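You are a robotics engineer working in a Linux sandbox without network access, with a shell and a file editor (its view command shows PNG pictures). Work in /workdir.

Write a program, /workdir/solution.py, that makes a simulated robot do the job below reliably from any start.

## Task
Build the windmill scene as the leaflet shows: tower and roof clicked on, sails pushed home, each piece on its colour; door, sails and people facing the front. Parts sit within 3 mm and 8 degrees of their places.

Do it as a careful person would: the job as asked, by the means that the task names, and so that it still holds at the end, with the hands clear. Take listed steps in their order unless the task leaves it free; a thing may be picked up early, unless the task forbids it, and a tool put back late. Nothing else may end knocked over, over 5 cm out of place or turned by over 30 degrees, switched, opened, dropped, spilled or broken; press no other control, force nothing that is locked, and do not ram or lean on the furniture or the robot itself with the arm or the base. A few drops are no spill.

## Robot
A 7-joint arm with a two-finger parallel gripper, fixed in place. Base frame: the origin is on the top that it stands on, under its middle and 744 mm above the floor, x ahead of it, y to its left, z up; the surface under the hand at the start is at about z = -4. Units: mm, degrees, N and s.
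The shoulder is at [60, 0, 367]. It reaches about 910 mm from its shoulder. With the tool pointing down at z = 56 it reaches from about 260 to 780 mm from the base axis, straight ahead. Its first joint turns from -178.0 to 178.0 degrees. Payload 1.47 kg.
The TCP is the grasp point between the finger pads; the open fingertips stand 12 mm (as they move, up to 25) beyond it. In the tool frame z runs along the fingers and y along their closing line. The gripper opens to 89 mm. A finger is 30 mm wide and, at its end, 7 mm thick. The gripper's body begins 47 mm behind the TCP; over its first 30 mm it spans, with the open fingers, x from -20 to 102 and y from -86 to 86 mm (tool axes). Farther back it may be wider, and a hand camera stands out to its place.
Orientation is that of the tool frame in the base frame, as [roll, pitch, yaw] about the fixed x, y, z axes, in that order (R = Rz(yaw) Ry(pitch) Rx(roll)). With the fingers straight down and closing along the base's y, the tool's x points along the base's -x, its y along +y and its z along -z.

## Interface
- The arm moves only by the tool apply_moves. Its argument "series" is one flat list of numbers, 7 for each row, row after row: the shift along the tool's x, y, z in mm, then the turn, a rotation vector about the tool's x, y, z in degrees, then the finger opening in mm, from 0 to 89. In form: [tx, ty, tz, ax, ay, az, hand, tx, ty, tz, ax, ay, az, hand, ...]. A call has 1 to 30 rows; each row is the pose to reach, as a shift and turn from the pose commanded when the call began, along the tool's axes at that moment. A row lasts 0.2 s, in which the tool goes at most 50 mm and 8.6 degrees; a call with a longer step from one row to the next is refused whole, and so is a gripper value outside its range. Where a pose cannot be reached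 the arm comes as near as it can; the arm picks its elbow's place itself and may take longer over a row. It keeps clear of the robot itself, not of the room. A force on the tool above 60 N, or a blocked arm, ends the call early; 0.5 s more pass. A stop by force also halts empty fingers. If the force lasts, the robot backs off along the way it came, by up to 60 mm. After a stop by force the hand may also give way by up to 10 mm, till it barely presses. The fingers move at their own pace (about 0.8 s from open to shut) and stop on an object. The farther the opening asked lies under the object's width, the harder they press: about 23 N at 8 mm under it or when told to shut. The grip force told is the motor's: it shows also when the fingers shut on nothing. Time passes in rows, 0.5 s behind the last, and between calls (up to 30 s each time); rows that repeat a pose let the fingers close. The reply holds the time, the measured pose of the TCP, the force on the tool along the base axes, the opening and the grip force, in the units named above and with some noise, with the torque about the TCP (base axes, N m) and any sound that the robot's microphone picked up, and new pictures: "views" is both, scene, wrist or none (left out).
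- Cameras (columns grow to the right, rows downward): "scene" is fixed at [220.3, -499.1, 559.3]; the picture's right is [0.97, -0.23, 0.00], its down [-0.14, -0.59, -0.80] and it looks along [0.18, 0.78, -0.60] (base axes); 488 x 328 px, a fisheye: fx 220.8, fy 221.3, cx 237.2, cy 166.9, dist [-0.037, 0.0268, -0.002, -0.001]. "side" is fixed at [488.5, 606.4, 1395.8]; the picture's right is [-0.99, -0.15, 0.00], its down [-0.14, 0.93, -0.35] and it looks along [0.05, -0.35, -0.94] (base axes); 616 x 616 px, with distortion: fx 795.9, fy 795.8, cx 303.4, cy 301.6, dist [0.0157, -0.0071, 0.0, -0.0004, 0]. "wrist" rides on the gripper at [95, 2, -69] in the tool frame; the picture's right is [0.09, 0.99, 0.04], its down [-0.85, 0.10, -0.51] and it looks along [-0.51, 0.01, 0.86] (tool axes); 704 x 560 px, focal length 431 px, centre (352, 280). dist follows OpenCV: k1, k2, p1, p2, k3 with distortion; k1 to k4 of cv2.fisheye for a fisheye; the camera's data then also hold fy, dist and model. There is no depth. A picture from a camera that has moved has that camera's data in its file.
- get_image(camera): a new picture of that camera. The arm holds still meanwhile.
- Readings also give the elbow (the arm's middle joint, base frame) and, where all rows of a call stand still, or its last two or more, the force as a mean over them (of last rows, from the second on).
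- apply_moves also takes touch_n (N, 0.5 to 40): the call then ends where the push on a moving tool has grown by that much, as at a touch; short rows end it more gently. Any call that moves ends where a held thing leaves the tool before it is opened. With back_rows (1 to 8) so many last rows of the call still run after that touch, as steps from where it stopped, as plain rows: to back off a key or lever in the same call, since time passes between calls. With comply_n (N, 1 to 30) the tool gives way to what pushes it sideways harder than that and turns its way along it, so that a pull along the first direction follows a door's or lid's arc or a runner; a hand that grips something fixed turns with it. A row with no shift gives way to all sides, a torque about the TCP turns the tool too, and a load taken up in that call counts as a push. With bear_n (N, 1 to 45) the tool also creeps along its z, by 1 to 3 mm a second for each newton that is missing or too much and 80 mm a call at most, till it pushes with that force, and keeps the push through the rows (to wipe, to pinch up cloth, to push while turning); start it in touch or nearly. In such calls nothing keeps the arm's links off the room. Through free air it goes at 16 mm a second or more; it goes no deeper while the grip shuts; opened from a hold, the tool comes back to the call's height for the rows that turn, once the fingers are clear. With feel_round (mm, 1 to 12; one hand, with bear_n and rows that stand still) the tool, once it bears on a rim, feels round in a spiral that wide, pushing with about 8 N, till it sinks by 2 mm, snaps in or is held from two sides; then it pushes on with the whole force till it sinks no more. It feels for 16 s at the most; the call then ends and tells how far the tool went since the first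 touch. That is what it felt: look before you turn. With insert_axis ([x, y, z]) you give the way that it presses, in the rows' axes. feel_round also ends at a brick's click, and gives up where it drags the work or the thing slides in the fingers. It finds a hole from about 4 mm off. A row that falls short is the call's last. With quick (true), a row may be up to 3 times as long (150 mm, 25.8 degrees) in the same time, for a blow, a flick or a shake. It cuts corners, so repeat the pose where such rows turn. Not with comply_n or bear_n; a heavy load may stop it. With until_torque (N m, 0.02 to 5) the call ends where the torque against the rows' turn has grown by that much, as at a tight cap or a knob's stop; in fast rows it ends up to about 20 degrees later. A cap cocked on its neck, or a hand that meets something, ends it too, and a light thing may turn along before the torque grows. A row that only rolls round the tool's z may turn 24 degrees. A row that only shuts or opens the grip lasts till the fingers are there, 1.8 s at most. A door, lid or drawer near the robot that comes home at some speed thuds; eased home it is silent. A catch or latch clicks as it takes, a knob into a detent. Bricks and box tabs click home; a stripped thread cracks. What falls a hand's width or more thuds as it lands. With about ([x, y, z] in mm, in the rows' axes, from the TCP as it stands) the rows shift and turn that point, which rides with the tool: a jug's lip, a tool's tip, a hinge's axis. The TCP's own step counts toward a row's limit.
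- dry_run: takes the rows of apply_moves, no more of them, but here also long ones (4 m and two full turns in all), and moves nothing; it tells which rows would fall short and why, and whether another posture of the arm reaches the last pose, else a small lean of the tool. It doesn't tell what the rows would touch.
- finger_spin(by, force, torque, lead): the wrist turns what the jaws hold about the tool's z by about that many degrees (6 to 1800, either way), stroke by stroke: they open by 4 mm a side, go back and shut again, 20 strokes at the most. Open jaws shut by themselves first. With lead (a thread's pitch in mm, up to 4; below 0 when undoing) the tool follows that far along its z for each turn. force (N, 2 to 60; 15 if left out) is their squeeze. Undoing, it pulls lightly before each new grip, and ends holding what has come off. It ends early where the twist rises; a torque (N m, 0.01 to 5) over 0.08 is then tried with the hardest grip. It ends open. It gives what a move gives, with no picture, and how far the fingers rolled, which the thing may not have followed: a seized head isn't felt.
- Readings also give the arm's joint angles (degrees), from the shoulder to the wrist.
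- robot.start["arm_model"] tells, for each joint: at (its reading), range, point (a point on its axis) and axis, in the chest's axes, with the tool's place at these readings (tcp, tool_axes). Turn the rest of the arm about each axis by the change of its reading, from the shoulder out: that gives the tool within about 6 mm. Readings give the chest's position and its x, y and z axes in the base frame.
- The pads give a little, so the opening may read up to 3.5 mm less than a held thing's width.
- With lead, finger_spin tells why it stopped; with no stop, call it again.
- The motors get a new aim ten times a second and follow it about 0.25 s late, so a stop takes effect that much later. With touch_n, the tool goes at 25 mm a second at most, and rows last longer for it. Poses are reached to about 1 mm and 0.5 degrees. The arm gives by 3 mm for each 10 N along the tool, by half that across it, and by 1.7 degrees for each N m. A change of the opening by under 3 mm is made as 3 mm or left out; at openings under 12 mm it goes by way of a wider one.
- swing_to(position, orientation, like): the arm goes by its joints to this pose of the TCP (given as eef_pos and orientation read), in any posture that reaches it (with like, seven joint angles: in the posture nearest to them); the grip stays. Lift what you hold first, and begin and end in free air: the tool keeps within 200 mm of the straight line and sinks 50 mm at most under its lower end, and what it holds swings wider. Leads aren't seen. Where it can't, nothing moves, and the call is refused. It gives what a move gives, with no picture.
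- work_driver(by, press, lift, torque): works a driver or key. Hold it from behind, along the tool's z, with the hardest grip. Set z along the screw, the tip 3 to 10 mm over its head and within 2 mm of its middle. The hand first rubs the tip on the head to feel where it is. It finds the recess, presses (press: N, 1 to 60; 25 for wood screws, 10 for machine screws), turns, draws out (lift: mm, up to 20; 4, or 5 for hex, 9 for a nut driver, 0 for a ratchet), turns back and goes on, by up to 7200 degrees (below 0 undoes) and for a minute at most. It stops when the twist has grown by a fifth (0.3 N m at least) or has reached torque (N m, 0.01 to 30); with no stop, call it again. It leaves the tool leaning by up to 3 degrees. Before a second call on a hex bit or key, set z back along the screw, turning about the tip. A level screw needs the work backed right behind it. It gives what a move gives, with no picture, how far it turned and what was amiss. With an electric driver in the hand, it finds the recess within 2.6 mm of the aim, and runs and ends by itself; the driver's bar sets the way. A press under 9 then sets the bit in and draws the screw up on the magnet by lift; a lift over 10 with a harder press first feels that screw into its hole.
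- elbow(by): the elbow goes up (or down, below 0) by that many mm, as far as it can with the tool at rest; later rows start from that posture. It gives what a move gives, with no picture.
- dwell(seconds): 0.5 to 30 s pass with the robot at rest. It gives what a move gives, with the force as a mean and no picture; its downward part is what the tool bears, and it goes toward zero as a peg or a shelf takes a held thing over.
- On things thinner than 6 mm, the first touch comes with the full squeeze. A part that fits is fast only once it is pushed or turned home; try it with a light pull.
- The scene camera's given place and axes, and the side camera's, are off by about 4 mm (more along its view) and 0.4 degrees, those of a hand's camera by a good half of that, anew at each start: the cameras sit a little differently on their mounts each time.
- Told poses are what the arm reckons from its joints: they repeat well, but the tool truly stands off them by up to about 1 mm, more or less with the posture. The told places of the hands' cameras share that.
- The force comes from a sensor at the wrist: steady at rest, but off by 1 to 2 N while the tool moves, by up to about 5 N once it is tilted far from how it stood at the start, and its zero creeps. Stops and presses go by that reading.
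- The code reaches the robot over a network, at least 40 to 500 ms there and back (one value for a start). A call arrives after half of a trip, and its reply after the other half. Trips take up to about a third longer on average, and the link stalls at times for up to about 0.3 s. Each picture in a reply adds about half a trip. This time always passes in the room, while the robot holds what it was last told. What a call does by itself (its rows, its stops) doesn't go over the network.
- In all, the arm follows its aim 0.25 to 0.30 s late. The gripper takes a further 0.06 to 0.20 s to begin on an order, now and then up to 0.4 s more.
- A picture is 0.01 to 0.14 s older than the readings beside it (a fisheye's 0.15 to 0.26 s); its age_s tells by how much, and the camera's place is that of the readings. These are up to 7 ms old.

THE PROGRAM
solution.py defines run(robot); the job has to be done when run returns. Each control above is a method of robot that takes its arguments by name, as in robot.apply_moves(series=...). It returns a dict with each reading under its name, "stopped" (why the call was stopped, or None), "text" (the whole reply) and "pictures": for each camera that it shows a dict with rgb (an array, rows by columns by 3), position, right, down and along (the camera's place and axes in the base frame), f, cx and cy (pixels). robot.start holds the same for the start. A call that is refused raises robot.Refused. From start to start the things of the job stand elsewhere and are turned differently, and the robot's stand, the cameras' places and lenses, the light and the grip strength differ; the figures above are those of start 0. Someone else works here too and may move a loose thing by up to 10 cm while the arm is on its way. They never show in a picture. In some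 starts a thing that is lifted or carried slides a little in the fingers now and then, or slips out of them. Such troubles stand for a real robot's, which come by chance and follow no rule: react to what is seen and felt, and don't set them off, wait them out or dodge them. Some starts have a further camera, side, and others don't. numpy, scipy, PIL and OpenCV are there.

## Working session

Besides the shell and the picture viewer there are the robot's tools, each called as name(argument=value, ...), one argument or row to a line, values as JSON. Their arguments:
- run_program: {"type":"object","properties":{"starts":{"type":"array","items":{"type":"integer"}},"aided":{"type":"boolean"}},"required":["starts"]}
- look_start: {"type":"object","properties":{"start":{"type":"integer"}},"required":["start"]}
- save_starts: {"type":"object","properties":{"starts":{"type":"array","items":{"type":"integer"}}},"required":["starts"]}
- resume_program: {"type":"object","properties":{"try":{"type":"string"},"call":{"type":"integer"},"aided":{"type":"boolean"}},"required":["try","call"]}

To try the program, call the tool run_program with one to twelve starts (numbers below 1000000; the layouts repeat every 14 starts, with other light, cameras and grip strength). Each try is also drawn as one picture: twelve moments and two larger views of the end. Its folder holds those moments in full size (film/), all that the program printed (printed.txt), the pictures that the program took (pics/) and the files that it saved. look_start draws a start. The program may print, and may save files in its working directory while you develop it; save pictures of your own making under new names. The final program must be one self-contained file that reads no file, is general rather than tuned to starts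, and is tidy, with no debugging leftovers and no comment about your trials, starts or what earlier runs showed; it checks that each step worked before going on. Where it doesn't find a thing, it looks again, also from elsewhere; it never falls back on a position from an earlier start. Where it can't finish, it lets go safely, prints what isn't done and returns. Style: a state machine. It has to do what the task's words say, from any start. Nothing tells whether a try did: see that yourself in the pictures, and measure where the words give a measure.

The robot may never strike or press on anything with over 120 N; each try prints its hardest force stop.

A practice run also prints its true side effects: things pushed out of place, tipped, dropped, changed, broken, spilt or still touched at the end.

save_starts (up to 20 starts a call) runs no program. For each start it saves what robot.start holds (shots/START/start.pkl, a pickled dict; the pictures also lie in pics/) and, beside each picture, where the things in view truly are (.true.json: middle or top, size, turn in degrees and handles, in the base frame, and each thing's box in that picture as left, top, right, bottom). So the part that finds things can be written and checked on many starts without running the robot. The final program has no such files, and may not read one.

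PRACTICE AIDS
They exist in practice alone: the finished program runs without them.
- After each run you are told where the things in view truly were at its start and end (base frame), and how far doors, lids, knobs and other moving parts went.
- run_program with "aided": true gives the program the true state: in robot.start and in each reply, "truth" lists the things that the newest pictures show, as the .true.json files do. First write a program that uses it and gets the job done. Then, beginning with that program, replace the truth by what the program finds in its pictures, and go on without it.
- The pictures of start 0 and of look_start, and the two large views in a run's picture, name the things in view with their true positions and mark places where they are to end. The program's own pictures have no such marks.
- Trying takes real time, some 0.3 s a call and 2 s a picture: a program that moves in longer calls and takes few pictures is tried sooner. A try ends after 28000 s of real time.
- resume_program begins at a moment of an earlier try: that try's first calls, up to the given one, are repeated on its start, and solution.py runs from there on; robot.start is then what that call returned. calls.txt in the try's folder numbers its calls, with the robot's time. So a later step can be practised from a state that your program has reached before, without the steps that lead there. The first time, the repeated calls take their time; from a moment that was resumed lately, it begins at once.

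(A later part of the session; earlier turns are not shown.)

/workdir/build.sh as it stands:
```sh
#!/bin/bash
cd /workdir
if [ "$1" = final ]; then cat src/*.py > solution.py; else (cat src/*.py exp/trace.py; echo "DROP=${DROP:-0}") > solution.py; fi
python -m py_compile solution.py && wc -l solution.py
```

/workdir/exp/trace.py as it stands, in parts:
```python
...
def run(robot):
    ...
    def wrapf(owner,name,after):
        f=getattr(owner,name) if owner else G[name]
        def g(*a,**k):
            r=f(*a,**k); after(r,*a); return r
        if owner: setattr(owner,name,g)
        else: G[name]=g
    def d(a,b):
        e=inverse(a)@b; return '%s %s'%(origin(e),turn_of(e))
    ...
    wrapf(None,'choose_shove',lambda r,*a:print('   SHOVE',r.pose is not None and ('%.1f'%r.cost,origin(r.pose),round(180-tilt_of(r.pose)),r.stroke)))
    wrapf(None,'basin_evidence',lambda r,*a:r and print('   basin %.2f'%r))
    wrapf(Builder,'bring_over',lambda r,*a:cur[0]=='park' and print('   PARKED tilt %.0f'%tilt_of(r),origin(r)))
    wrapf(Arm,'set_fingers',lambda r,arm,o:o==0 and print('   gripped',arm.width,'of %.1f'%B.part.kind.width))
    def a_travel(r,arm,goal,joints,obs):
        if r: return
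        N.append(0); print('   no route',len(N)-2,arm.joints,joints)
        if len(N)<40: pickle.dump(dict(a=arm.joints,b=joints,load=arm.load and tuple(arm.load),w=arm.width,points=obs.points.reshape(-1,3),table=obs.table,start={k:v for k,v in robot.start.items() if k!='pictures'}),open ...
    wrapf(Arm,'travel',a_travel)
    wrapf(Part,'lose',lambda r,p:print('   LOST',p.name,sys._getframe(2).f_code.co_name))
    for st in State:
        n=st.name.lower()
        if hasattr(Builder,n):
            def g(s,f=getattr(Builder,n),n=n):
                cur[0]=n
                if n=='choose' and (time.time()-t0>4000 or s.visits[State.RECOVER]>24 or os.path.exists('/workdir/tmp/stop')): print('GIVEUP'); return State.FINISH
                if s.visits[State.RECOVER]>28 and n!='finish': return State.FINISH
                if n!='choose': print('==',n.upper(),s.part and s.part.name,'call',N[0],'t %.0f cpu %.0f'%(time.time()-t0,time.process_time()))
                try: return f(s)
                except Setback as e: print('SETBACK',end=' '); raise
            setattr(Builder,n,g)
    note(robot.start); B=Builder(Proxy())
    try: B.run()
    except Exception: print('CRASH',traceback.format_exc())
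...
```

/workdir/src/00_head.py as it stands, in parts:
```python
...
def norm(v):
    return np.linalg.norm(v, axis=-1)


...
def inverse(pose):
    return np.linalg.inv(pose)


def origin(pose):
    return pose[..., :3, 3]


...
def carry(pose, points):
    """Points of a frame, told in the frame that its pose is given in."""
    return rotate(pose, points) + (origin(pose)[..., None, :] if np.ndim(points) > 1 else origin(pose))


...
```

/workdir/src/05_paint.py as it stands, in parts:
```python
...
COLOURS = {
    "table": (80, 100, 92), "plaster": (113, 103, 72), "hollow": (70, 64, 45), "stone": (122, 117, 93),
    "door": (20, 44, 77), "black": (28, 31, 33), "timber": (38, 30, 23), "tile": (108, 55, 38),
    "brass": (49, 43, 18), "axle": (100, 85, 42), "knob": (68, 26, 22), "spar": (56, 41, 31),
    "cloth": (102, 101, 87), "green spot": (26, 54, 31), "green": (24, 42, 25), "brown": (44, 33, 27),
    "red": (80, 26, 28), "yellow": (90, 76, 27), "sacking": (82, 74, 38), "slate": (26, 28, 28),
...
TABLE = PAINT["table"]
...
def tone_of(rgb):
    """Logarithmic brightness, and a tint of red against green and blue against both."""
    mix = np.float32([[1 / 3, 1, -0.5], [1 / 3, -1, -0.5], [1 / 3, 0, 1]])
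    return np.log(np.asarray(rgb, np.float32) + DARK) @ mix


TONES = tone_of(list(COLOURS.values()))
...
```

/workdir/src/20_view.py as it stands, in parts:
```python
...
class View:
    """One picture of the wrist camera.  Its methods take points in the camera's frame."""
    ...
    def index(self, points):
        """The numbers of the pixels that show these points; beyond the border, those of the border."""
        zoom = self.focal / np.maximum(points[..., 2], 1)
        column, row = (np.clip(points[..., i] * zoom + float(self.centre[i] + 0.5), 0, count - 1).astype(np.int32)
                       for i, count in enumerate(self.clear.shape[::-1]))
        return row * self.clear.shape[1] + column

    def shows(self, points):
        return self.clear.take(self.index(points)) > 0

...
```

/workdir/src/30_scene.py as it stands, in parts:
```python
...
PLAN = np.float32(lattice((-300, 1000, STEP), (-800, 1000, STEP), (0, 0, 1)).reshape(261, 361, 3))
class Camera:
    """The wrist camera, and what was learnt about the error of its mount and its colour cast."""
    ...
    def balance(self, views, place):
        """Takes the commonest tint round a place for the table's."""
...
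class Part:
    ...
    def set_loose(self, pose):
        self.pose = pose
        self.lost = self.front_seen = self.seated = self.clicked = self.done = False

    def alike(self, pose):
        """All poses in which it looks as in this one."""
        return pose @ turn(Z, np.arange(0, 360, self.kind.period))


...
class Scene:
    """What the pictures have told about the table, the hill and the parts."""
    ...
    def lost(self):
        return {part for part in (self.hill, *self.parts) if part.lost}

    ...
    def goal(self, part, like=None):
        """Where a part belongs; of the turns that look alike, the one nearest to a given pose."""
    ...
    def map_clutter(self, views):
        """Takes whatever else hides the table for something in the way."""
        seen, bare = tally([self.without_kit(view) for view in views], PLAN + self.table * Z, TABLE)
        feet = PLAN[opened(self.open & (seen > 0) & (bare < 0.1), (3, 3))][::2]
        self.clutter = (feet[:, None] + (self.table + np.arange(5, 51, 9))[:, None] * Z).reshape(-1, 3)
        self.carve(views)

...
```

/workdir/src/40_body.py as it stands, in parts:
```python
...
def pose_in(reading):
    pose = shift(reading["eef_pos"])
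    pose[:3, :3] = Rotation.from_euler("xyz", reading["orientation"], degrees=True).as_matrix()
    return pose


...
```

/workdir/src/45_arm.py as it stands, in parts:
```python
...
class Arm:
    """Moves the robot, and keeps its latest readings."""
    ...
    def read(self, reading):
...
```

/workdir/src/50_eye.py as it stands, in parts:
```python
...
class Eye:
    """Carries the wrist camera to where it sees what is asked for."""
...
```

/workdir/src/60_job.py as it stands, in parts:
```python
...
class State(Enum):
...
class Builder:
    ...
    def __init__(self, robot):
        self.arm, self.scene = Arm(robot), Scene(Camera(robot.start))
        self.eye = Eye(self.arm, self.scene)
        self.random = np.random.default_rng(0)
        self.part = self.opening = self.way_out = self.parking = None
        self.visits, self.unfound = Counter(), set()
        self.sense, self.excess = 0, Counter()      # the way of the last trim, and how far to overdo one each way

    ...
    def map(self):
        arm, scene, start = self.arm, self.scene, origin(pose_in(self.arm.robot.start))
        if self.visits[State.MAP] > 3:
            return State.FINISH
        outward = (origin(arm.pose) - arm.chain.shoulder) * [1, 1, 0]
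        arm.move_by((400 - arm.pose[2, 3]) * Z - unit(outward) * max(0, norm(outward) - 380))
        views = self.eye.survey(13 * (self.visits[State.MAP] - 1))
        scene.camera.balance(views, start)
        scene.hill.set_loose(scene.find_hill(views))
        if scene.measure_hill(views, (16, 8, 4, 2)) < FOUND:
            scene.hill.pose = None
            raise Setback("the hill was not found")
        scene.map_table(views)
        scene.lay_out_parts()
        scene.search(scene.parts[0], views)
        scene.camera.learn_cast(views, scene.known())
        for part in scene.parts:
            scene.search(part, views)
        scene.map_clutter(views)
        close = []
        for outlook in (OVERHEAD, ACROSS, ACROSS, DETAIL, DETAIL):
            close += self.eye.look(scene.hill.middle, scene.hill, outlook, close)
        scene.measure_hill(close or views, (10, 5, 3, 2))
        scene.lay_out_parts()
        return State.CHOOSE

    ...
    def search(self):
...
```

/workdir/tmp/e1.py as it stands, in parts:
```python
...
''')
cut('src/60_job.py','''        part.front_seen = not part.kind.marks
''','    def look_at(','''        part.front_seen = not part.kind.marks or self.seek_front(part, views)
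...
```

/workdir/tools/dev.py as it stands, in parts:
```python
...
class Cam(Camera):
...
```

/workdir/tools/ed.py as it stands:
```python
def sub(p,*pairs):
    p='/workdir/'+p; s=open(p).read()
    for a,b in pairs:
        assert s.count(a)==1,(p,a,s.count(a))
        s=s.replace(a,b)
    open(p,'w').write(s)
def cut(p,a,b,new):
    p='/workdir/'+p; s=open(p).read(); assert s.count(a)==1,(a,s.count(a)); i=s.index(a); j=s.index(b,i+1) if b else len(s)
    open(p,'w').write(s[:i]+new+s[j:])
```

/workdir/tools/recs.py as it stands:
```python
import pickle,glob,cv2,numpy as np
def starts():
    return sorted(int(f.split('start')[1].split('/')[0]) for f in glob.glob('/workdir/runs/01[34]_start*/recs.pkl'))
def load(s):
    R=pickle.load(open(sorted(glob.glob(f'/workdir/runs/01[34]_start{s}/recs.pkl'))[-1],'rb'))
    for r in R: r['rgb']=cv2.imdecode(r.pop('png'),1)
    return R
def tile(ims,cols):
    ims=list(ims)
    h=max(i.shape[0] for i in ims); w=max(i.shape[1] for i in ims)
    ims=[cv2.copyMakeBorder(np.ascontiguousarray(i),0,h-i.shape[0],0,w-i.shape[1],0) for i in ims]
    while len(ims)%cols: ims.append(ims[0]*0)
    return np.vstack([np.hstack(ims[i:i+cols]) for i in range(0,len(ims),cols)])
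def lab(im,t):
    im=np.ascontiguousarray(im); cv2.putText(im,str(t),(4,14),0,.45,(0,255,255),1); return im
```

```bash
cd /workdir && sed -n 1,110p src/20_view.py; cat tools/dev.py | head -60; cat tools/t46.py | head -40
```

```text
# ---------------------------------------------------------------- pictures

Matches = namedtuple("Matches", "point pixel normal length merit")
Fit = namedtuple("Fit", "numbers support")
Sighting = namedtuple("Sighting", "pose quality")


def camera_pose(picture):
    pose = shift(picture["position"])
    pose[:3, :3] = Rotation.from_matrix(np.stack([picture[k] for k in ("right", "down", "along")], 1)).as_matrix()
    return pose


class View:
    """One picture of the wrist camera.  Its methods take points in the camera's frame."""

    def __init__(self, camera, picture, opening):
        self.camera, self.told, self.rgb = camera, camera_pose(picture), picture["rgb"]
        self.focal, self.centre = picture["f"], np.array([picture["cx"], picture["cy"]]) - 0.5
        self.tool = self.told @ inverse(camera.mount)
        self.clear = np.pad(np.ones(np.subtract(self.rgb.shape[:2], 6), np.uint8), 3)
        for box in finger_boxes(opening):
            self.cover(carry(inverse(self.pose) @ self.tool, box_corners(box)))

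    @property
    def pose(self):
        return self.told @ self.camera.fix

    def colours(self):
        return cv2.GaussianBlur(np.float32(self.rgb), (0, 0), 0.8) * np.float32(self.camera.gain)

    @cached_property
    def codes(self):
        return colour_code(self.colours())

    def tones(self, points):
        return tone_of(self.colours().reshape(-1, 3)[self.index(points)])

    def cast_on(self, shape, paint, pose):
        """How far the tone of a thing's paint is off, at each patch in view."""
        points = painted(shape, paint, self, pose).middle
        return self.tones(points[self.shows(points)]) - TONES[paint]

    def tinted(self, shape, paint, pose):
        """This view with its tint shifted a little, so that a thing looks more like its paint."""
        view, casts = copy(self), self.cast_on(shape, paint, pose) - self.camera.cast
        if len(casts):
            view.codes = colour_code(self.colours(), np.clip(np.median(casts, 0), -0.12, 0.12) * [0, 1, 1])
        return view

    def pixels(self, points):
        return self.centre + self.focal * points[..., :2] / np.maximum(points[..., 2:], 1)

    def cover(self, points):
        """Marks the outline of a convex thing as telling nothing about what is looked for."""
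        if points[:, 2].min() > 5:
            cv2.fillConvexPoly(self.clear, cv2.convexHull(np.int32(np.round(self.pixels(points)))), 0)

    def behind(self, things):
        """This view with things, pairs of a shape and its pose, covered."""
        view = copy(self)
        view.codes, view.clear = self.codes, self.clear.copy()
        for shape, pose in things:
            for piece in shape.pieces:
                view.cover(carry(inverse(self.pose) @ pose, piece))
        view.clear = cv2.erode(view.clear, np.ones((5, 5), np.uint8))
        return view

    def index(self, points):
        """The numbers of the pixels that show these points; beyond the border, those of the border."""
        zoom = self.focal / np.maximum(points[..., 2], 1)
        column, row = (np.clip(points[..., i] * zoom + float(self.centre[i] + 0.5), 0, count - 1).astype(np.int32)
                       for i, count in enumerate(self.clear.shape[::-1]))
        return row * self.clear.shape[1] + column

    def shows(self, points):
        return self.clear.take(self.index(points)) > 0

    def sample(self, points, paint):
        """Whether each point is in clear view, and how like the paint it looks."""
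        index = self.index(points)
        clear = self.clear.take(index)
        return clear, clear * self.camera.likeness[paint, self.codes.take(index)]

    def match_outline(self, shape, frame, reach):
        """For each outline edge in view, the best fitting change of colour within reach pixels of it."""
        index, left, right = shape.outline_seen(origin(inverse(frame)))
        point, tangent = shape.edges.middle[index], shape.edges.tangent[index]
        pixel = self.pixels(carry(frame, point))
        run = self.pixels(carry(frame, point + tangent / 2)) - self.pixels(carry(frame, point - tangent / 2))
        shown = self.shows(carry(frame, point)) & (norm(run) > 0.1)
        point, left, right, pixel, run = (a[shown] for a in (point, left, right, pixel, run))
        normal, length = unit(run)[:, ::-1] * [-1, 1], np.minimum(norm(run), 4)
        if not len(point):
            return Matches(point, pixel, normal, length, length)
        steps = np.arange(-reach - 2, reach + 2.1, 0.5)
        line = pixel[:, None] + steps[:, None] * normal[:, None]
        colour = np.mean([cv2.remap(self.rgb, np.float32(line + k * unit(run)[:, None]), None, cv2.INTER_LINEAR)
                          for k in (-1, 0, 1)], 0, np.float32) * np.float32(self.camera.gain)
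        change = colour[:, 5:-1] - colour[:, 1:-5]
        shade = unit(colour[:, 3:-3] + 4)
        slope = norm(2 * change - 1.55 * shade * dot(change, shade)[..., None])
        before, here, after = slope[:, :-2], slope[:, 1:-1], slope[:, 2:]
        contrast = here / (colour[:, 4:-4].mean(2) + 25)
        code, likeness, agreement = colour_code(colour), self.camera.likeness, 0
        for paint, own, other in ((left, code[:, :-8], code[:, 8:]), (right, code[:, 8:], code[:, :-8])):
            agreement = agreement + likeness[paint[:, None], own] * (1 - 0.8 * likeness[paint[:, None], other])
        agreement /= ((left >= 0).astype(int) + (right >= 0))[:, None]
        peak = (here >= before) & (here > after)
import sys,time,pickle,glob,os
sys.path.insert(0,'/workdir/tools')
from recs import *
for _f in sorted(glob.glob('/workdir/src/*.py')): exec(compile(open(_f).read(),_f,'exec'))
np.set_printoptions(suppress=True,precision=2,linewidth=200)
def overlay(v,shape,frame,half=None,size=256,draw=True):
    idx,l,r=shape.outline_seen(origin(inverse(frame))); px=v.pixels(carry(frame,shape.edges.middle[idx]))
    c=(px.max(0)+px.min(0))/2; h=half or (px.max(0)-px.min(0)).max()/2+8; k=size/(2*h)
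    A=np.array([[k,0,-k*(c[0]-h)],[0,k,-k*(c[1]-h)]])
    im=cv2.warpAffine((255*np.clip((v.rgb*v.camera.gain)[:,:,::-1]/255,0,1)**.7).astype(np.uint8),A,(size,size),flags=cv2.INTER_CUBIC)
    if draw:
        for p in (px@A[:,:2].T+A[:,2])[v.shows(carry(frame,shape.edges.middle[idx]))]: cv2.circle(im,(int(p[0]*8),int(p[1]*8)),4,(0,255,255),-1,cv2.LINE_AA,3)
    return np.ascontiguousarray(im[::-1,::-1])
def truths(R):
    T=[]
    for r in R:
        for t in r['truth'] or []:
            if 'centre' not in t: continue
            same=[i for i,u in enumerate(T) if u['name']==t['name'] and (norm(np.subtract(u['centre'],t['centre']))<22 or any(w in t['name'] for w in ('figure','mill ','sail c','sack','well','hill')))]
            if same: T[same[0]]=t
            else: T.append(t)
    return T
def kind_of(name):
    for k in ('hill','tower','roof','cypress','sack','well','miller','shepherd','drummer','lavender seller','water carrier'):
        if k in name and any(w in name for w in('figure','mill ','clay','plaster')): return k
    if name=='sail cross': return 'sails'
import functools
LT=functools.lru_cache(4)(lambda c:likeness_table(np.array(c))); CAST=[np.zeros(3)]
class Cam(Camera):
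    def __init__(s): pass
def shapes():
    SH={'hill':Shape(hill_skins()),'tower':Shape(tower_skins()),'roof':Shape(roof_skins()),'sails':Shape(sails_skins()),'cypress':Shape(cypress_skins()),'sack':Shape(sack_skins()),'well':Shape(well_skins())}
    SH.update({k:Shape(figure_skins(*v)) for k,v in FIGURES.items()}); return SH
def scene(s):
    st=pickle.load(open(f'/workdir/shots/{s}/start.pkl','rb')); cam=Camera(st); d=pickle.load(open(f'/workdir/tmp/scene{s}.pkl','rb'))
    cam.fix,cam.gain=d['fix'],d['gain']; S=Scene(cam)
    for k in ('scale','table','zone','open','walls','clutter'): setattr(S,k,d[k])
    S.hill.pose=d['hill']; S.hill.kind=hill_kind(S.scale); S.lay_out_parts()
    for p,q in zip(S.parts,d["poses"]): p.set_loose(q)
    return st,S
def truth_of(p,T):
    return min([t for t in T if kind_of(t['name'])==p.name.replace('left ','').replace('right ','')],key=lambda t:norm((p.middle-t['centre'])[:2]))
def rundir(s): return s if '_' in str(s) and os.path.isdir(str(s)) else os.path.dirname(sorted(glob.glob(f'/workdir/runs/{s}/views.pkl' if '_' in str(s) else f'/workdir/runs/*_start{s}/views.pkl'))[-1])
def pics(s,want=None):
    f=open(rundir(s)+'/views.pkl','rb'); out={}
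    while True:
        try: p=pickle.load(f)
        except Exception: return out
        if want is None or p['n'] in want: p['rgb']=cv2.imdecode(p['jpg'],1)
        del p['jpg']; out[p['n']]=p
def view_of(p,ref=None):
    c=Cam(); r=ref or p; c.mount,c.fix,c.gain=r['mount'],r['fix'],r['gain']; c.cast=r.get('cast',CAST[0]); c.likeness=LT(tuple(c.cast)); return View(c,p,p['w'])
def survey_of(s):
    log=open(rundir(s)+'/log.txt').read().split('   hill ')[0]; n=log.count('  pic ')
    P=pics(s,range(n+7)); ref=P[n]; V=[view_of(P[i],ref) for i in range(n)]; c=V[0].camera
    S=Scene(c); S.scale,S.table=ref['scale'],ref['table']; S.hill.kind=hill_kind(S.scale); S.hill.set_loose(ref['poses']['hill'][0]); S.lay_out_parts()
    for v in V: v.camera=c
    for p in S.parts:
        if p.name in ref['poses']: p.set_loose(ref['poses'][p.name][0])
    if not os.environ.get('NOCAST'): c.learn_cast(V,S.known()[:2]); CAST[0]=c.cast
from lostshow import *
import re
from multiprocessing import Pool
cv2.setNumThreads(1)
def cases():
    out=[]
    for d in sorted(glob.glob('/workdir/runs/0[23]*/log.txt')):
        s=d.split('/')[-2]; log=open(d).read()
        if not os.path.exists(d.replace('log.txt','views.pkl')): continue
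        for m in re.finditer(r'LOST ([a-z ]*) recover',log):
            n=int(re.findall(r'  pic (\d+)',log[:m.start()])[-1]); ns=[x for _,x in sections(s,'SEARCH') if x and x[0]>n]
            k=re.search(r'search %s (\d+)'%m.group(1),log[m.start():])
            if ns and k: out.append((s,m.group(1),ns[0],int(k.group(1))))
    return out
def one(c):
    s,name,ns,k=c; P,V,S=scene_at(s,ns); p=[q for q in S.parts if q.name==name][0]; p.lose(); T=truths([P[i] for i in ns]); was=p.middle
    for q in S.parts: q.done=q.seated
    c=[t for t in T if kind_of(t['name'])==name.replace('left ','').replace('right ','') and min(norm(q.middle-t['centre']) for q in S.neighbours(p))>15]
    if not c: return None
    t=c[0]; t0=time.time(); ok=S.search(p,V[:k]); how='survey'
    if not ok and len(V)>k: ok=S.search(p,V[k:k+4]+(V[:k] if os.environ.get('ALL') else [])); how='close'
    h=p.kind.hull; e=norm(carry(p.pose,(h.max(0)+h.min(0))/2)-t['centre'])
    good=ok and e<15 and abs(tilt_of(p.pose)-t['tilt'])<25
    return good,'%s %s %s %s e%.0f t%.0f/%s hill%d d%.0f %.0fs'%(s[1:].replace('_start','/'),name,how,ok,e,tilt_of(p.pose),t['tilt'],S.over_hill(np.array(t['centre'],float)),norm((was-t['centre'])[:2]),time.time()-t0)
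if __name__=='__main__':
    C=cases()
    for s in {c[0] for c in C}: scene_at(s,[20])
    with Pool(2) as pool: R=[r for r in pool.map(one,C,1) if r]
    print(len(R),'cases; distances',sorted(int(re.search(r' d(\d+)',r[1]).group(1)) for r in R)); print(*[r[1] for r in R if not r[0] or 'close' in r[1]],sep='\n')
```

```bash
cd /workdir && ls runs/*/views.pkl | wc -l; du -sh runs; df -h . | tail -1; sed -n 1100,1116p runs/033_start56/log.txt | cut -c1-200
```

```text
100
21G	runs
/dev/vda        252G   23G   59G  29% /
  pic 738 call 1581 [449.6  63.4 445.8] az -134 el 55
  pic 739 call 1583 [ 429.  -139.6  446.1] az -164 el 56
    posture [-24.7  -1.6 -19.2 110.   -0.6  71.6 150.6] [-44.3  -1.6   0.  110.   -0.1  71.6 150. ]
  pic 740 call 1585 [ 310.2 -304.9  445.9] az 165 el 56
  pic 741 call 1587 [ 122.9 -389.4  446.1] az 135 el 56
    posture [-81.3  -1.6 -22.7 109.8  -0.6  71.8 150.5] [-104.3   -1.6    0.   110.    -0.1   71.6  150. ]
  pic 742 call 1589 [ -80.3 -368.3  446.6] az 106 el 56
   search tower 12 False [0.46, 0.46, 0.4, 0.4] [-205.9 -205.4   48.6]  ERR [-1028.   -448.4   -28.9] yaw 96.7 tilt 85.0/0
  pic 743 call 1592 [-183.   -77.6  273.8] az 80 el 60
  pic 744 call 1594 [-270.8 -318.   273.8] az -120 el 60
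  pic 745 call 1596 [   2.2 -281.4  203.1] az -20 el 35
  pic 746 call 1598 [-427.1 -205.6  203.3] az -180 el 35
   search tower 4 False [0.22, 0.19, 0.19, 0.17] [-205.9 -205.4   48.6]  ERR [-1028.   -448.4   -28.9] yaw 96.7 tilt 85.0/0
   search roof 12 False [] False 
    1601 swing_to [0 0 0 0 0 0 0] at [394.3, -477.9, 416.5] F [-0.9, 0.6, -0.5] w 88.9 the force on the tool passed its limit at 187 N (the readings are from after the stop); the commanded pose is now
    posture [-58.4  15.9   3.3  83.8   0.7  74.2   5.6] [-43.9  21.8   3.   77.    1.1  73.1   2.8]
SETBACK search: the force on the tool passed its limit at 187 N (the readings are from after the stop); the commanded pose is now the measured one
```

```bash
cd /workdir/tools && cat > t60.py <<'E'
from dev import *
from multiprocessing import Pool
cv2.setNumThreads(1)
def margin(V,place,R=400):
    colours=[]
    for view in V:
        points=carry(inverse(view.pose),PLAN[norm(PLAN-place*[1,1,0])<R])
        colours.append(cv2.blur(view.rgb,(5,5)).reshape(-1,3)[view.index(points[view.shows(points)])])
    colours=np.vstack(colours); colours=colours[::1+len(colours)//800]
    tint=tone_of(colours)[:,1:]; alike=norm(tint[:,None]-tint)<0.035
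    votes=alike.sum(1)*np.exp(-0.5*(norm(tint-TONES[TABLE,1:])/0.2)**2); b=votes.argmax()
    o=np.where(norm(tint-tint[b])>0.1,votes,0).argmax()
    return votes[b]/votes[o],COLOURS['table']/colours[alike[b]].mean(0),tint[b]-TONES[TABLE,1:],tint[o]-TONES[TABLE,1:]
def one(d):
    log=open(d+'/log.txt').read().split('   hill ')[0]; n=log.count('  pic ')
    if n<8: return
    f=open(d+'/views.pkl','rb'); P=[pickle.load(f) for i in range(n+1)]
    for p in P: p['rgb']=cv2.imdecode(p['jpg'],1)
    s=int(d.split('start')[-1]); st=pickle.load(open(f'/workdir/shots/{s%14}/start.pkl','rb'))
    c=Cam(); c.mount,c.fix,c.gain=P[0]['mount'],np.eye(4),np.ones(3); V=[View(c,p,p['w']) for p in P[:n]]
    a=margin(V,np.array(st['eef_pos'])); b=margin(V,origin(P[n]['poses']['hill'][0])); e=margin(V,np.array([400,0,0]))
    return d.split('/')[-1],s%14,a,b,e,np.array(st['eef_pos'])
if __name__=='__main__':
    with Pool(2) as pool: R=[r for r in pool.map(one,[os.path.dirname(f) for f in sorted(glob.glob('/workdir/runs/*/views.pkl'))]) if r]
    for k in (2,3,4): print(k,np.sort([r[k][0] for r in R])[:10])
    for r in sorted(R,key=lambda r:r[2][0])[:6]: print(r[0],r[1],*r[2],'|',*r[3][:2],'|',*r[4][:2])
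    print('gain diff',np.abs([r[2][1]/r[3][1]-1 for r in R]).max(0),np.abs([r[2][1]/r[4][1]-1 for r in R]).max(0))
    print({r[1]:r[5][:2].round().tolist() for r in R})
E
timeout 550 python t60.py
```

```text
2 [2.62 3.62 3.68 3.69 3.71 3.89 3.89 4.23 4.37 5.04]
3 [1.46 2.64 2.86 3.61 4.23 4.43 4.46 4.98 5.47 5.52]
4 [2.62 3.4  4.19 4.39 4.46 4.62 4.75 4.81 4.82 4.89]
021_start83 13 2.616752074029292 [1.14 1.02 0.79] [-0.1   0.28] [0.09 0.1 ] | 1.460643546953066 [1.17 1.04 0.82] | 2.624782558482861 [1.14 1.02 0.79]
028_start47 5 3.617171478754051 [1.02 1.04 0.89] [0.02 0.13] [0.12 0.06] | 13.325602830781008 [0.89 0.91 0.78] | 5.882077203516083 [0.97 0.99 0.84]
027_start47 5 3.6753132214088824 [1.01 1.03 0.88] [0.02 0.13] [0.11 0.06] | 11.984795395060685 [0.89 0.91 0.78] | 7.616547757233883 [0.98 1.   0.85]
017_start47 5 3.6908367310952426 [1.01 1.03 0.88] [0.01 0.13] [0.12 0.06] | 13.833606343426064 [0.89 0.91 0.78] | 5.673971183925464 [0.97 0.99 0.84]
031_start55 13 3.7071205849802844 [0.89 0.85 0.72] [-0.04  0.17] [0.14 0.06] | 2.8606391016077257 [0.88 0.84 0.71] | 4.3853471839466005 [0.89 0.84 0.71]
021_start77 7 3.8905879790858715 [0.84 0.89 0.78] [0.04 0.08] [0.14 0.09] | 6.08819513616457 [0.84 0.88 0.78] | 6.561314966418049 [0.88 0.92 0.81]
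gain diff [0.15 0.14 0.14] [0.11 0.11 0.1 ]
{9: [449.0, -113.0], 12: [247.0, 354.0], 0: [360.0, 338.0], 1: [261.0, 382.0], 2: [453.0, 96.0], 3: [461.0, 263.0], 4: [474.0, 245.0], 5: [524.0, -105.0], 6: [455.0, 128.0], 7: [26.0, 469.0], 8: [262.0, 364.0], 10: [274.0, 293.0], 11: [256.0, 413.0], 13: [512.0, -19.0]}
```

```bash
cd /workdir && python - <<'E'
import sys; sys.path.insert(0,'tools')
from ed import sub
sub('src/60_job.py',('''        self.arm, self.scene = Arm(robot), Scene(Camera(robot.start))
        self.eye = Eye(self.arm, self.scene)
        self.random = np.random.default_rng(0)
        self.part = self.opening = self.way_out = self.parking = None
''','''        self.arm, self.random = Arm(robot), np.random.default_rng(0)
        self.scene = self.eye = self.part = self.opening = self.way_out = self.parking = None
'''),('''        arm, scene, start = self.arm, self.scene, origin(pose_in(self.arm.robot.start))
''','''        arm, start = self.arm, self.arm.robot.start
        scene = self.scene = Scene(Camera(start))
        self.eye = Eye(arm, scene)
'''),('balance(views, start)','balance(views, origin(pose_in(start)))'),
('''            scene.hill.pose = None
''',''),
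('''            scene.search(part, views)
        scene.map_clutter(views)
        close = []
''','''            scene.search(part, views)
        if len(scene.lost()) > len(scene.parts) / 2:
            return State.MAP
        scene.map_clutter(views)
        close = []
'''))
sub('exp/trace.py',('''    wrapf(Arm,'travel',a_travel)
''','''    wrapf(Arm,'travel',a_travel)
    def a_layout(r,S):
        for p in S.parts if robot.start['time_s']>0 else ():
            key={'sails':'sail c'}.get(p.name,p.name.replace('left ','').replace('right ','')); h=p.kind.hull
            if p.host.pose is not None and any(key in t['name'] and norm(carry(S.goal(p),(h.max(0)+h.min(0))/2)-t['centre'])<7 for l in T.values() for t in l):
                p.set_loose(S.goal(p)); p.seated=p.done=p.front_seen=True; p.clicked=bool(p.kind.press); print('   preset',p.name)
    wrapf(Scene,'lay_out_parts',a_layout)
'''))
E
./build.sh
grep -E "call (29[5-9]|30[0-9]) " runs/031_start56/log.txt
```

```text
2316 solution.py
  pic 82 call 295 [ 395.9 -338.4  460.8] az -46 el 66
  pic 83 call 297 [534.7 -42.4 461.5] az -6 el 66
  pic 84 call 299 [451.8 272.4 461.2] az 35 el 66
  pic 85 call 301 [183.7 459.9 460.6] az 75 el 66
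  pic 86 call 303 [171.3 378.4 446.3] az -70 el 56
  pic 87 call 305 [345.5 272.3 446.2] az -100 el 56
  pic 88 call 307 [443.4  92.5 446.9] az -130 el 56
  pic 89 call 309 [ 438.  -111.6  445.8] az -160 el 55
```

resume_program(
  try="031_start56",
  call=299,
  aided=true,
)

```text
start 56: the program ran to its end; ended at 1360 s after 493 calls; force stops 0; side effects: none; picture: runs/034_start56/film.png
truly, at the start (base frame, mm): plaster hill middle [598.0, 98.0, 9.0], turned -137.0 degrees; sail cross middle [844.0, 283.0, 44.0], turned 41.0 degrees; clay cypress middle [428.0, -306.0, 57.0], turned -134.0 degrees; clay cypress middle [387.0, -175.0, 57.0], turned -144.0 degrees; brown shepherd figure middle [601.0, -93.0, 35.0], turned 136.0 degrees; red drummer figure middle [171.0, -75.0, 35.0], turned -166.0 degrees; clay well middle [402.0, 190.0, 13.0], turned 133.0 degrees; clay sack middle [432.0, -157.0, 21.0], turned 162.0 degrees; white miller figure middle [444.0, -77.0, 35.0], turned -90.0 degrees; purple lavender seller figure middle [504.0, 199.0, 35.0], turned 127.0 degrees; blue water carrier figure middle [450.0, 278.0, 35.0], turned 103.0 degrees; mill tower middle [573.0, 319.0, 27.0], turned -135.0 degrees; mill roof middle [507.0, 424.0, 34.0], turned 27.0 degrees; leaflet middle [759.0, -130.0, 136.0], turned -138.0 degrees
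truly, at the end (base frame, mm): plaster hill middle [599.0, 98.0, 9.0], turned -137.0 degrees; sail cross middle [655.0, 137.0, 158.0], turned -137.0 degrees; clay cypress middle [744.0, 161.0, 75.0], turned -97.0 degrees; clay cypress middle [528.0, -44.0, 75.0], turned -115.0 degrees; brown shepherd figure middle [620.0, 47.0, 54.0], turned -137.0 degrees; red drummer figure middle [573.0, 2.0, 54.0], turned -136.0 degrees; clay well middle [508.0, 17.0, 31.0], turned -37.0 degrees; clay sack middle [670.0, 241.0, 40.0], turned -4.0 degrees; white miller figure middle [546.0, 126.0, 54.0], turned -136.0 degrees; purple lavender seller figure middle [499.0, 81.0, 54.0], turned -137.0 degrees; blue water carrier figure middle [452.0, 36.0, 54.0], turned -136.0 degrees; mill tower middle [673.0, 117.0, 77.0], turned -137.0 degrees; mill roof middle [673.0, 117.0, 170.0], turned -137.0 degrees
solution.py:2280: RuntimeWarning: invalid value encountered in arcsin
  pit=np.arcsin(-r.pose[2,0]); tip=carry(r.pose,fingertip(p.kind.width)*Z); x=unit(r.pose[:3,0]*[1,1,0]); aside=-(tip@x)/np.cos(pit)
```

```bash
cd /workdir && grep -E "^== .*sails|MAKESHIFT|PARKED|SETBACK|preset|search sails" runs/034_start56/log.txt | cut -c1-170 | head -50
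```

```text
   preset tower
   preset roof
   search sails 12 True [0.55, 0.55, 0.22, 0.21] [860.7 234.6  72.2]  ERR [-0.9  0.5  2. ] yaw -19.9 tilt 71.4/72
   preset tower
   preset roof
== INSPECT sails call 45 t 64 cpu 11
   search sails 2 True [0.51, 0.5, 0.31, 0.25] [861.6 234.9  69.9]  ERR [-0.3  0.8 -0.3] yaw -19.9 tilt 71.5/72
== PICK sails call 54 t 76 cpu 12
   MAKESHIFT 90 cost 17
SETBACK pick: the way was not free: stopped in row 17: the force on the tool changed by as much as was asked; the commanded pose now lies on the row's line, as far along 
== RECOVER sails call 59 t 93 cpu 18
== INSPECT sails call 60 t 94 cpu 18
   search sails 2 True [0.51, 0.51, 0.32, 0.24] [860.9 235.2  69.8]  ERR [ 0.1  1.1 -0.4] yaw -19.9 tilt 71.5/72
== PICK sails call 67 t 104 cpu 19
   MAKESHIFT 90 cost 18
SETBACK pick: the way was not free: stopped in row 17: the force on the tool changed by as much as was asked; the commanded pose now lies on the row's line, as far along 
== RECOVER sails call 72 t 121 cpu 26
== INSPECT sails call 73 t 122 cpu 26
   search sails 2 True [0.54, 0.54, 0.26, 0.25] [861.  235.2  70.3]  ERR [0.  1.1 0.1] yaw -20.3 tilt 71.6/72
== PICK sails call 80 t 132 cpu 27
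   MAKESHIFT 90 cost 18
== PARK sails call 88 t 154 cpu 34
   PARKED tilt 78 [ 320.5 -335.8   72.6]
== INSPECT sails call 97 t 174 cpu 35
SETBACK inspect: the sails is no longer where it was
== RECOVER sails call 107 t 182 cpu 35
== SEARCH sails call 107 t 182 cpu 35
   search sails 13 True [0.56, 0.56, 0.56, 0.55] [ 322.9 -301.5   50.4]  ERR [ 0.4  0.7 -0.8] yaw 0.5 tilt 35.4/36
== INSPECT sails call 134 t 211 cpu 39
   search sails 2 True [0.55, 0.55, 0.55, 0.38] [ 322.5 -301.5   50.3]  ERR [-0.3  0.4 -0.8] yaw 0.4 tilt 35.8/36
== PICK sails call 142 t 224 cpu 41
== SEAT sails call 150 t 235 cpu 42
== CHECK sails call 174 t 281 cpu 42
```

```bash
cd /workdir && cat src/00_head.py src/05_paint.py src/10_shape.py
```

```text
"""Builds the windmill scene of the leaflet, seeing with the wrist camera alone.

Lengths are in mm, except those of the kit's parts: these are in kit units (the
hill is 200 long) and the size of a unit is measured on the hill.  A pose is a
4 x 4 matrix.  A part's frame has its origin in the middle of its foot, z along
its axis and its front toward -y.
"""
from collections import Counter, namedtuple
from copy import copy
from enum import Enum, auto
from functools import cached_property, partial
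from itertools import product

import cv2
import numpy as np
from scipy.sparse.csgraph import dijkstra
from scipy.spatial.transform import Rotation

X, Y, Z = np.eye(3)
FIXED = 1e-4            # the spread of a number that a fit has to leave alone


# ---------------------------------------------------------------- geometry

def unit(v):
    v = np.asarray(v, float)
    return v / np.maximum(np.linalg.norm(v, axis=-1, keepdims=True), 1e-12)


def norm(v):
    return np.linalg.norm(v, axis=-1)


def dot(a, b):
    return (a * b).sum(-1)


def shift(offset):
    """The pose, or poses, of a pure translation."""
    offset = np.asarray(offset, float)
    pose = np.tile(np.eye(4), offset.shape[:-1] + (1, 1))
    pose[..., :3, 3] = offset
    return pose


def turn(axis, degrees=1.0):
    """The pose, or poses, of a rotation by the rotation vector axis * degrees."""
    vector = np.asarray(axis, float) * np.asarray(degrees, float)[..., None]
    pose = np.tile(np.eye(4), vector.shape[:-1] + (1, 1))
    matrix = Rotation.from_rotvec(vector.reshape(-1, 3), degrees=True).as_matrix()
    pose[..., :3, :3] = matrix.reshape(vector.shape[:-1] + (3, 3))
    return pose


def inverse(pose):
    return np.linalg.inv(pose)


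def origin(pose):
    return pose[..., :3, 3]


def rotate(pose, vectors):
    return vectors @ np.swapaxes(pose[..., :3, :3], -1, -2)


def carry(pose, points):
    """Points of a frame, told in the frame that its pose is given in."""
    return rotate(pose, points) + (origin(pose)[..., None, :] if np.ndim(points) > 1 else origin(pose))


def turn_of(pose):
    """A pose's rotation vector in degrees."""
    return Rotation.from_matrix(pose[..., :3, :3]).as_rotvec(degrees=True)


def angle_between(a, b):
    return np.degrees(np.arccos(np.clip(dot(unit(a), unit(b)), -1, 1)))


def bearing(v):
    return np.degrees(np.arctan2(v[..., 1], v[..., 0]))


def heading(degrees):
    a = np.radians(degrees)
    return np.stack([np.cos(a), np.sin(a), 0 * a], -1)


def wrap(degrees, period=360):
    return (degrees + period / 2) % period - period / 2


def swivel(a, b):
    """The shortest rotation that takes direction a to direction b."""
    return turn(unit(np.cross(a, b)), angle_between(a, b))


def twisted(pose, twist, pivot):
    """The pose turned by twist[3:] and shifted by twist[:3], both in the frame of the pivot."""
    return pivot @ shift(twist[..., :3]) @ turn(twist[..., 3:]) @ inverse(pivot) @ pose


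def tilt_of(pose):
    return angle_between(rotate(pose, Z), Z)


def yaw_of(pose):
    return bearing(rotate(pose, X))


def upright(pose):
    return shift(origin(pose)) @ turn(Z, yaw_of(pose))


def lattice(*spans):
    """All points of a grid; each span is (from, to, step)."""
    axes = [np.linspace(a, b, 1 + int(np.ceil((b - a) / step))) for a, b, step in spans]
    return np.stack(np.meshgrid(*axes, indexing="ij"), -1).reshape(-1, len(spans))


# ---------------------------------------------------------------- colours

# RGB of each paint in a picture that is balanced on the table top.
COLOURS = {
    "table": (80, 100, 92), "plaster": (113, 103, 72), "hollow": (70, 64, 45), "stone": (122, 117, 93),
    "door": (20, 44, 77), "black": (28, 31, 33), "timber": (38, 30, 23), "tile": (108, 55, 38),
    "brass": (49, 43, 18), "axle": (100, 85, 42), "knob": (68, 26, 22), "spar": (56, 41, 31),
    "cloth": (102, 101, 87), "green spot": (26, 54, 31), "green": (24, 42, 25), "brown": (44, 33, 27),
    "red": (80, 26, 28), "yellow": (90, 76, 27), "sacking": (82, 74, 38), "slate": (26, 28, 28),
    "white": (112, 116, 109), "purple": (49, 33, 76), "blue": (24, 42, 82), "water": (30, 50, 67),
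    "linen": (86, 86, 76), "skin": (78, 61, 46), "grey": (58, 66, 69), "felt": (35, 33, 31),
    "straw": (127, 112, 61), "bread": (66, 50, 29), "lilac": (78, 70, 101), "jug": (33, 60, 40),
    "wool": (104, 106, 94), "drum": (20, 31, 55),
}
VIVID = "brass", "sacking"      # from close by, these look much stronger
PAINT = {name: index for index, name in enumerate(COLOURS)}
TABLE = PAINT["table"]
DARK = 8                # added to every colour, so that the grain of dark ones counts less


def tone_of(rgb):
    """Logarithmic brightness, and a tint of red against green and blue against both."""
    mix = np.float32([[1 / 3, 1, -0.5], [1 / 3, -1, -0.5], [1 / 3, 0, 1]])
    return np.log(np.asarray(rgb, np.float32) + DARK) @ mix


TONES = tone_of(list(COLOURS.values()))


def colour_code(rgb, cast=0):
    """Sorts colours into 16 steps of brightness and 64 x 64 tints, finest near the table's."""
    tone = tone_of(rgb) - np.float32(TONES[TABLE] + cast)
    light = np.clip(11 + 5 * tone[..., 0], 0, 15).astype(np.uint16)
    tint = np.clip(32 + 9 * np.arcsinh(10 * tone[..., 1:]), 0, 63).astype(np.uint16)
    return (light * 64 + tint[..., 0]) * 64 + tint[..., 1]


def likeness_table(cast=0):
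    """How like each paint each coded colour is, from 0 to 1; a last row stands for no paint."""
    def tinted_as(tone, tolerance):
        return np.exp(-(norm(tint - tone[1:]) / tolerance) ** 4)

    steps = np.indices((16, 64, 64), np.float32).reshape(3, -1).T + 0.5
    light, tint = TONES[TABLE, 0] + (steps[:, 0] - 11) / 5, TONES[TABLE, 1:] + np.sinh((steps[:, 1:] - 32) / 9) / 10
    likeness = np.zeros((len(TONES) + 1, len(steps)), np.float32)
    for row, name, tone in zip(likeness, COLOURS, TONES):
        tone, sharpness = tone + cast * (name != "table"), 0.15 if name == "door" else 0.5
        shade = np.maximum(light - tone[0] - 0.3, 0) / 0.25 + np.maximum(tone[0] - light - 0.6, 0) / 0.35
        strength, hue, off = norm(tone[1:]), unit(tone[1:]), tint - tone[1:]
        stronger = np.minimum(off @ hue, off @ hue / (4 if name in VIVID else 1))
        row[:] = np.exp(-sharpness * (shade ** 2 + (stronger / (0.12 + 0.2 * strength)) ** 2
                                      + (off @ [hue[1], -hue[0]] / (0.09 + 0.16 * strength)) ** 2))
    likeness[TABLE] *= tinted_as(TONES[TABLE], 0.04 + 1.7 * np.exp(-light))
    likeness[PAINT["sacking"]] *= 1 - tinted_as(TONES[PAINT["plaster"]] + cast, 0.07) / 2
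    return np.where(np.arange(len(likeness))[:, None] == TABLE, likeness, likeness * (1 - likeness[TABLE]))

# ---------------------------------------------------------------- shapes

Faces = namedtuple("Faces", "middle normal area paint across along")
Edges = namedtuple("Edges", "middle tangent left_normal right_normal left_paint right_paint convex")


def pick(rows, chosen):
    return type(rows)(*(column[chosen] for column in rows))


def joined(tables):
    return type(tables[0])(*map(np.concatenate, zip(*tables)))


def skin(grid, paints, closed):
    """Faces and edges of a grid of corner points; a closed grid wraps round."""
    across = (grid[1:, 1:] + grid[1:, :-1] - grid[:-1, 1:] - grid[:-1, :-1]) / 2
    along = (grid[1:, 1:] - grid[1:, :-1] + grid[:-1, 1:] - grid[:-1, :-1]) / 2
    middle = (grid[1:, 1:] + grid[1:, :-1] + grid[:-1, 1:] + grid[:-1, :-1]) / 4
    normal = np.cross(across, along)
    area, normal = norm(normal), unit(normal)
    paint = np.broadcast_to([PAINT[name] for name in paints], area.shape)
    faces = Faces(*(a.reshape(area.size, *a.shape[2:]) for a in (middle, normal, area, paint, across, along)))
    edges = []
    for axis, sense in ((0, 1), (1, -1)):
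        corner, n, p = (np.moveaxis(a, axis, 0) for a in (grid, normal, paint))
        if closed and axis == 0:
            corner, n, p = corner[:-1], np.concatenate([n[-1:], n]), np.concatenate([p[-1:], p])
        else:
            bare = np.full_like(p[:1], -1)
            n, p = np.concatenate([-n[:1], n, -n[-1:]]), np.concatenate([bare, p, bare])
        tangent = sense * (corner[:, 1:] - corner[:, :-1])
        convex = dot(np.cross(n[:-1], n[1:]), tangent) > -1e-9
        table = Edges((corner[:, 1:] + corner[:, :-1]) / 2, tangent, n[:-1], n[1:], p[:-1], p[1:], convex)
        edges.append(pick(table, norm(tangent) > 0.2))
    return faces, joined(edges)


def resampled(corners, step):
    """A polyline cut into short pieces: their ends, and the side that each lies on."""
    corners = np.asarray(corners, float)
    counts = np.maximum(1, np.round(norm(np.diff(corners, axis=0)) / step + 0.01)).astype(int)
    ends = [np.linspace(a, b, n, endpoint=False) for a, b, n in zip(corners, corners[1:], counts)]
    return np.vstack(ends + [corners[-1:]]), np.repeat(np.arange(len(counts)), counts)


def lathe(*profile, at=(0, 0, 0), axis=Z, arc=180, step=1.3):
    """A turned surface: (radius, height) corners from below, with paints named between them."""
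    corners, paints = [], []
    for item in profile:
        if isinstance(item, str):
            paint = item
        else:
            corners.append(item)
            paints.append(paint)
    line, side = resampled(corners, step)
    count = max(2, round(arc / 180 * max(12, 8 * round(line[:, 0].max() * 0.77 / step))))
    spokes = heading(np.linspace(-90 - arc, -90 + arc, count + 1))
    grid = spokes[:, None] * line[:, :1] + Z * line[:, 1:]
    return skin(carry(shift(at) @ swivel(Z, axis), grid), np.array(paints[1:])[side], arc == 180)


def rod(paint, a, b, radius):
    length = norm(np.subtract(b, a))
    return lathe(paint, (0, 0), (radius, 0), (radius, length), (0, length), at=a, axis=np.subtract(b, a))


def sheet(paint, corner, across, along, step=1.5):
    """A flat rectangle that faces along across x along."""
    u, v = (np.linspace(0, 1, 1 + max(1, round(norm(side) / step + 0.01))) for side in (across, along))
    return skin(np.add(corner, u[:, None, None] * across + v[:, None] * np.asarray(along)), [paint], False)


def plank(paint, corner, wide, thick, long):
    """A box whose three sides, in this order, are right-handed."""
    rim = resampled(np.array([(-1, -1), (1, -1), (1, 1), (-1, 1), (-1, -1)]) @ [wide, thick] / 2, 1.5)[0]
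    size, run = np.array([(0, 0), *((1, share) for share in np.linspace(0, 1, 24)), (0, 1)]).T[..., None]
    return skin(corner + (wide + thick) / 2 + size * rim[:, None] + run * long, [paint], True)


def globe(count):
    """Directions spread evenly all round."""
    z = (1 - (2 * np.arange(count) + 1) / count)[:, None]
    return heading(137.508 * np.arange(count)) * np.sqrt(1 - z * z) + z * Z


SIGHTS = globe(150)


class Shape:
    """What a thing looks like above the depth it is sunk to: coloured patches, edges, and cells that block the view."""

    def __init__(self, skins, scale, sunk=-1):
        faces, edges = (joined(tables) for tables in zip(*skins))
        faces = faces._replace(middle=scale * faces.middle, across=scale * faces.across, along=scale * faces.along)
        edges = edges._replace(middle=scale * edges.middle, tangent=scale * edges.tangent)
        self.edges = pick(edges, edges.middle[:, 2] > scale * sunk)
        self.patches = self.thinned(pick(faces, faces.middle[:, 2] > scale * sunk))
        self.pieces = [scale * piece.middle[(piece.middle @ SIGHTS.T).argmax(0)] for piece, _ in skins]
        self.hull = faces.middle[np.unique(np.round(faces.middle / 3), axis=0, return_index=True)[1]]
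        self.cell = cell = scale / 2
        self.low = faces.middle.min(0) - 8 * cell
        self.cells = np.full(((faces.middle.max(0) - self.low) / cell + 9).astype(int), -1, np.int8)
        grid = np.linspace(-0.5, 0.5, 2 + int(1.3 * max(norm(faces.across).max(), norm(faces.along).max()) / cell))
        for u, v, depth in product(grid, grid, (2.2, 1.1)):
            inside = faces.middle + u * faces.across + v * faces.along - depth * cell * faces.normal
            self.cells.flat[self.cell_of(inside.T)] = faces.paint
        self.march = cell * np.arange(1, min(max(self.cells.shape), 110), 1.2)

    @staticmethod
    def thinned(faces):
        """A sample of the faces in which small coloured areas weigh more than their share."""
        random, sample = np.random.default_rng(0), []
        for paint in np.unique(faces.paint):
            own = pick(faces, faces.paint == paint)
            weight = (own.area.sum() / faces.area.sum()) ** 0.6
            count = int(40 + 300 * weight)
            chosen = random.choice(len(own.area), count, p=own.area / own.area.sum())
            sample.append(pick(own, chosen)._replace(area=np.full(count, weight / count)))
        return joined(sample)

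    def cell_of(self, coordinates):
        index = [((values - low) / self.cell).astype(int) for values, low in zip(coordinates, self.low)]
        return np.ravel_multi_index(index, self.cells.shape, mode="clip")

    def paint_met(self, starts, directions):
        """The first paint that each ray meets, or -1."""
        rays = [start[:, None] + np.outer(way, self.march) for start, way in zip(starts.T, directions.T)]
        met = self.cells.take(self.cell_of(rays))
        return met[np.arange(len(met)), (met >= 0).argmax(1)]

    def patches_seen(self, eye, patches):
        """Those of the patches that an eye sees, with their areas foreshortened."""
        to_eye = unit(eye - patches.middle)
        facing = dot(to_eye, patches.normal)
        seen = pick(patches._replace(area=patches.area * facing), facing > 0.2)
        return pick(seen, self.paint_met(seen.middle + self.cell * seen.normal, to_eye[facing > 0.2]) < 0)

    @cached_property
    def samples(self):
        """For each of the sights, the places and paints of some patches that are in view from there."""
        random, places, paints = np.random.default_rng(0), [], []
        for sight in SIGHTS:
            seen = self.patches_seen(1e4 * sight, self.patches)
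            seen = seen if len(seen.area) else self.patches
            share = np.cumsum(seen.area) / seen.area.sum()
            chosen = np.searchsorted(share, (random.permutation(90) + 0.5) / 90)
            places.append(seen.middle[chosen])
            paints.append(seen.paint[chosen])
        return np.float32(places), np.array(paints)

    def outline_seen(self, eye):
        """The edges at which an eye sees the colour change, and the paints to their left and right."""
        e = self.edges
        to_eye = unit(eye - e.middle)
        left = np.where(dot(e.left_normal, to_eye) > 0, e.left_paint, -1)
        right = np.where(dot(e.right_normal, to_eye) > 0, e.right_paint, -1)
        index = np.flatnonzero((left != right) & (e.convex | (np.minimum(left, right) >= 0)))
        e, to_eye, left, right = pick(e, index), to_eye[index], left[index], right[index]
        side = (left < 0).astype(float) - (right < 0)
        outward = unit(unit(np.cross(to_eye, e.tangent)) * side[:, None] + (e.left_normal + e.right_normal) / 4)
        probe = e.middle + 1.3 * self.cell * outward
        behind = self.paint_met(probe, -to_eye)
        left, right = np.where(left < 0, behind, left), np.where(right < 0, behind, right)
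        seen = (self.paint_met(probe + self.cell * to_eye, to_eye) < 0) & (left != right)
        return index[seen], left[seen], right[seen]
```

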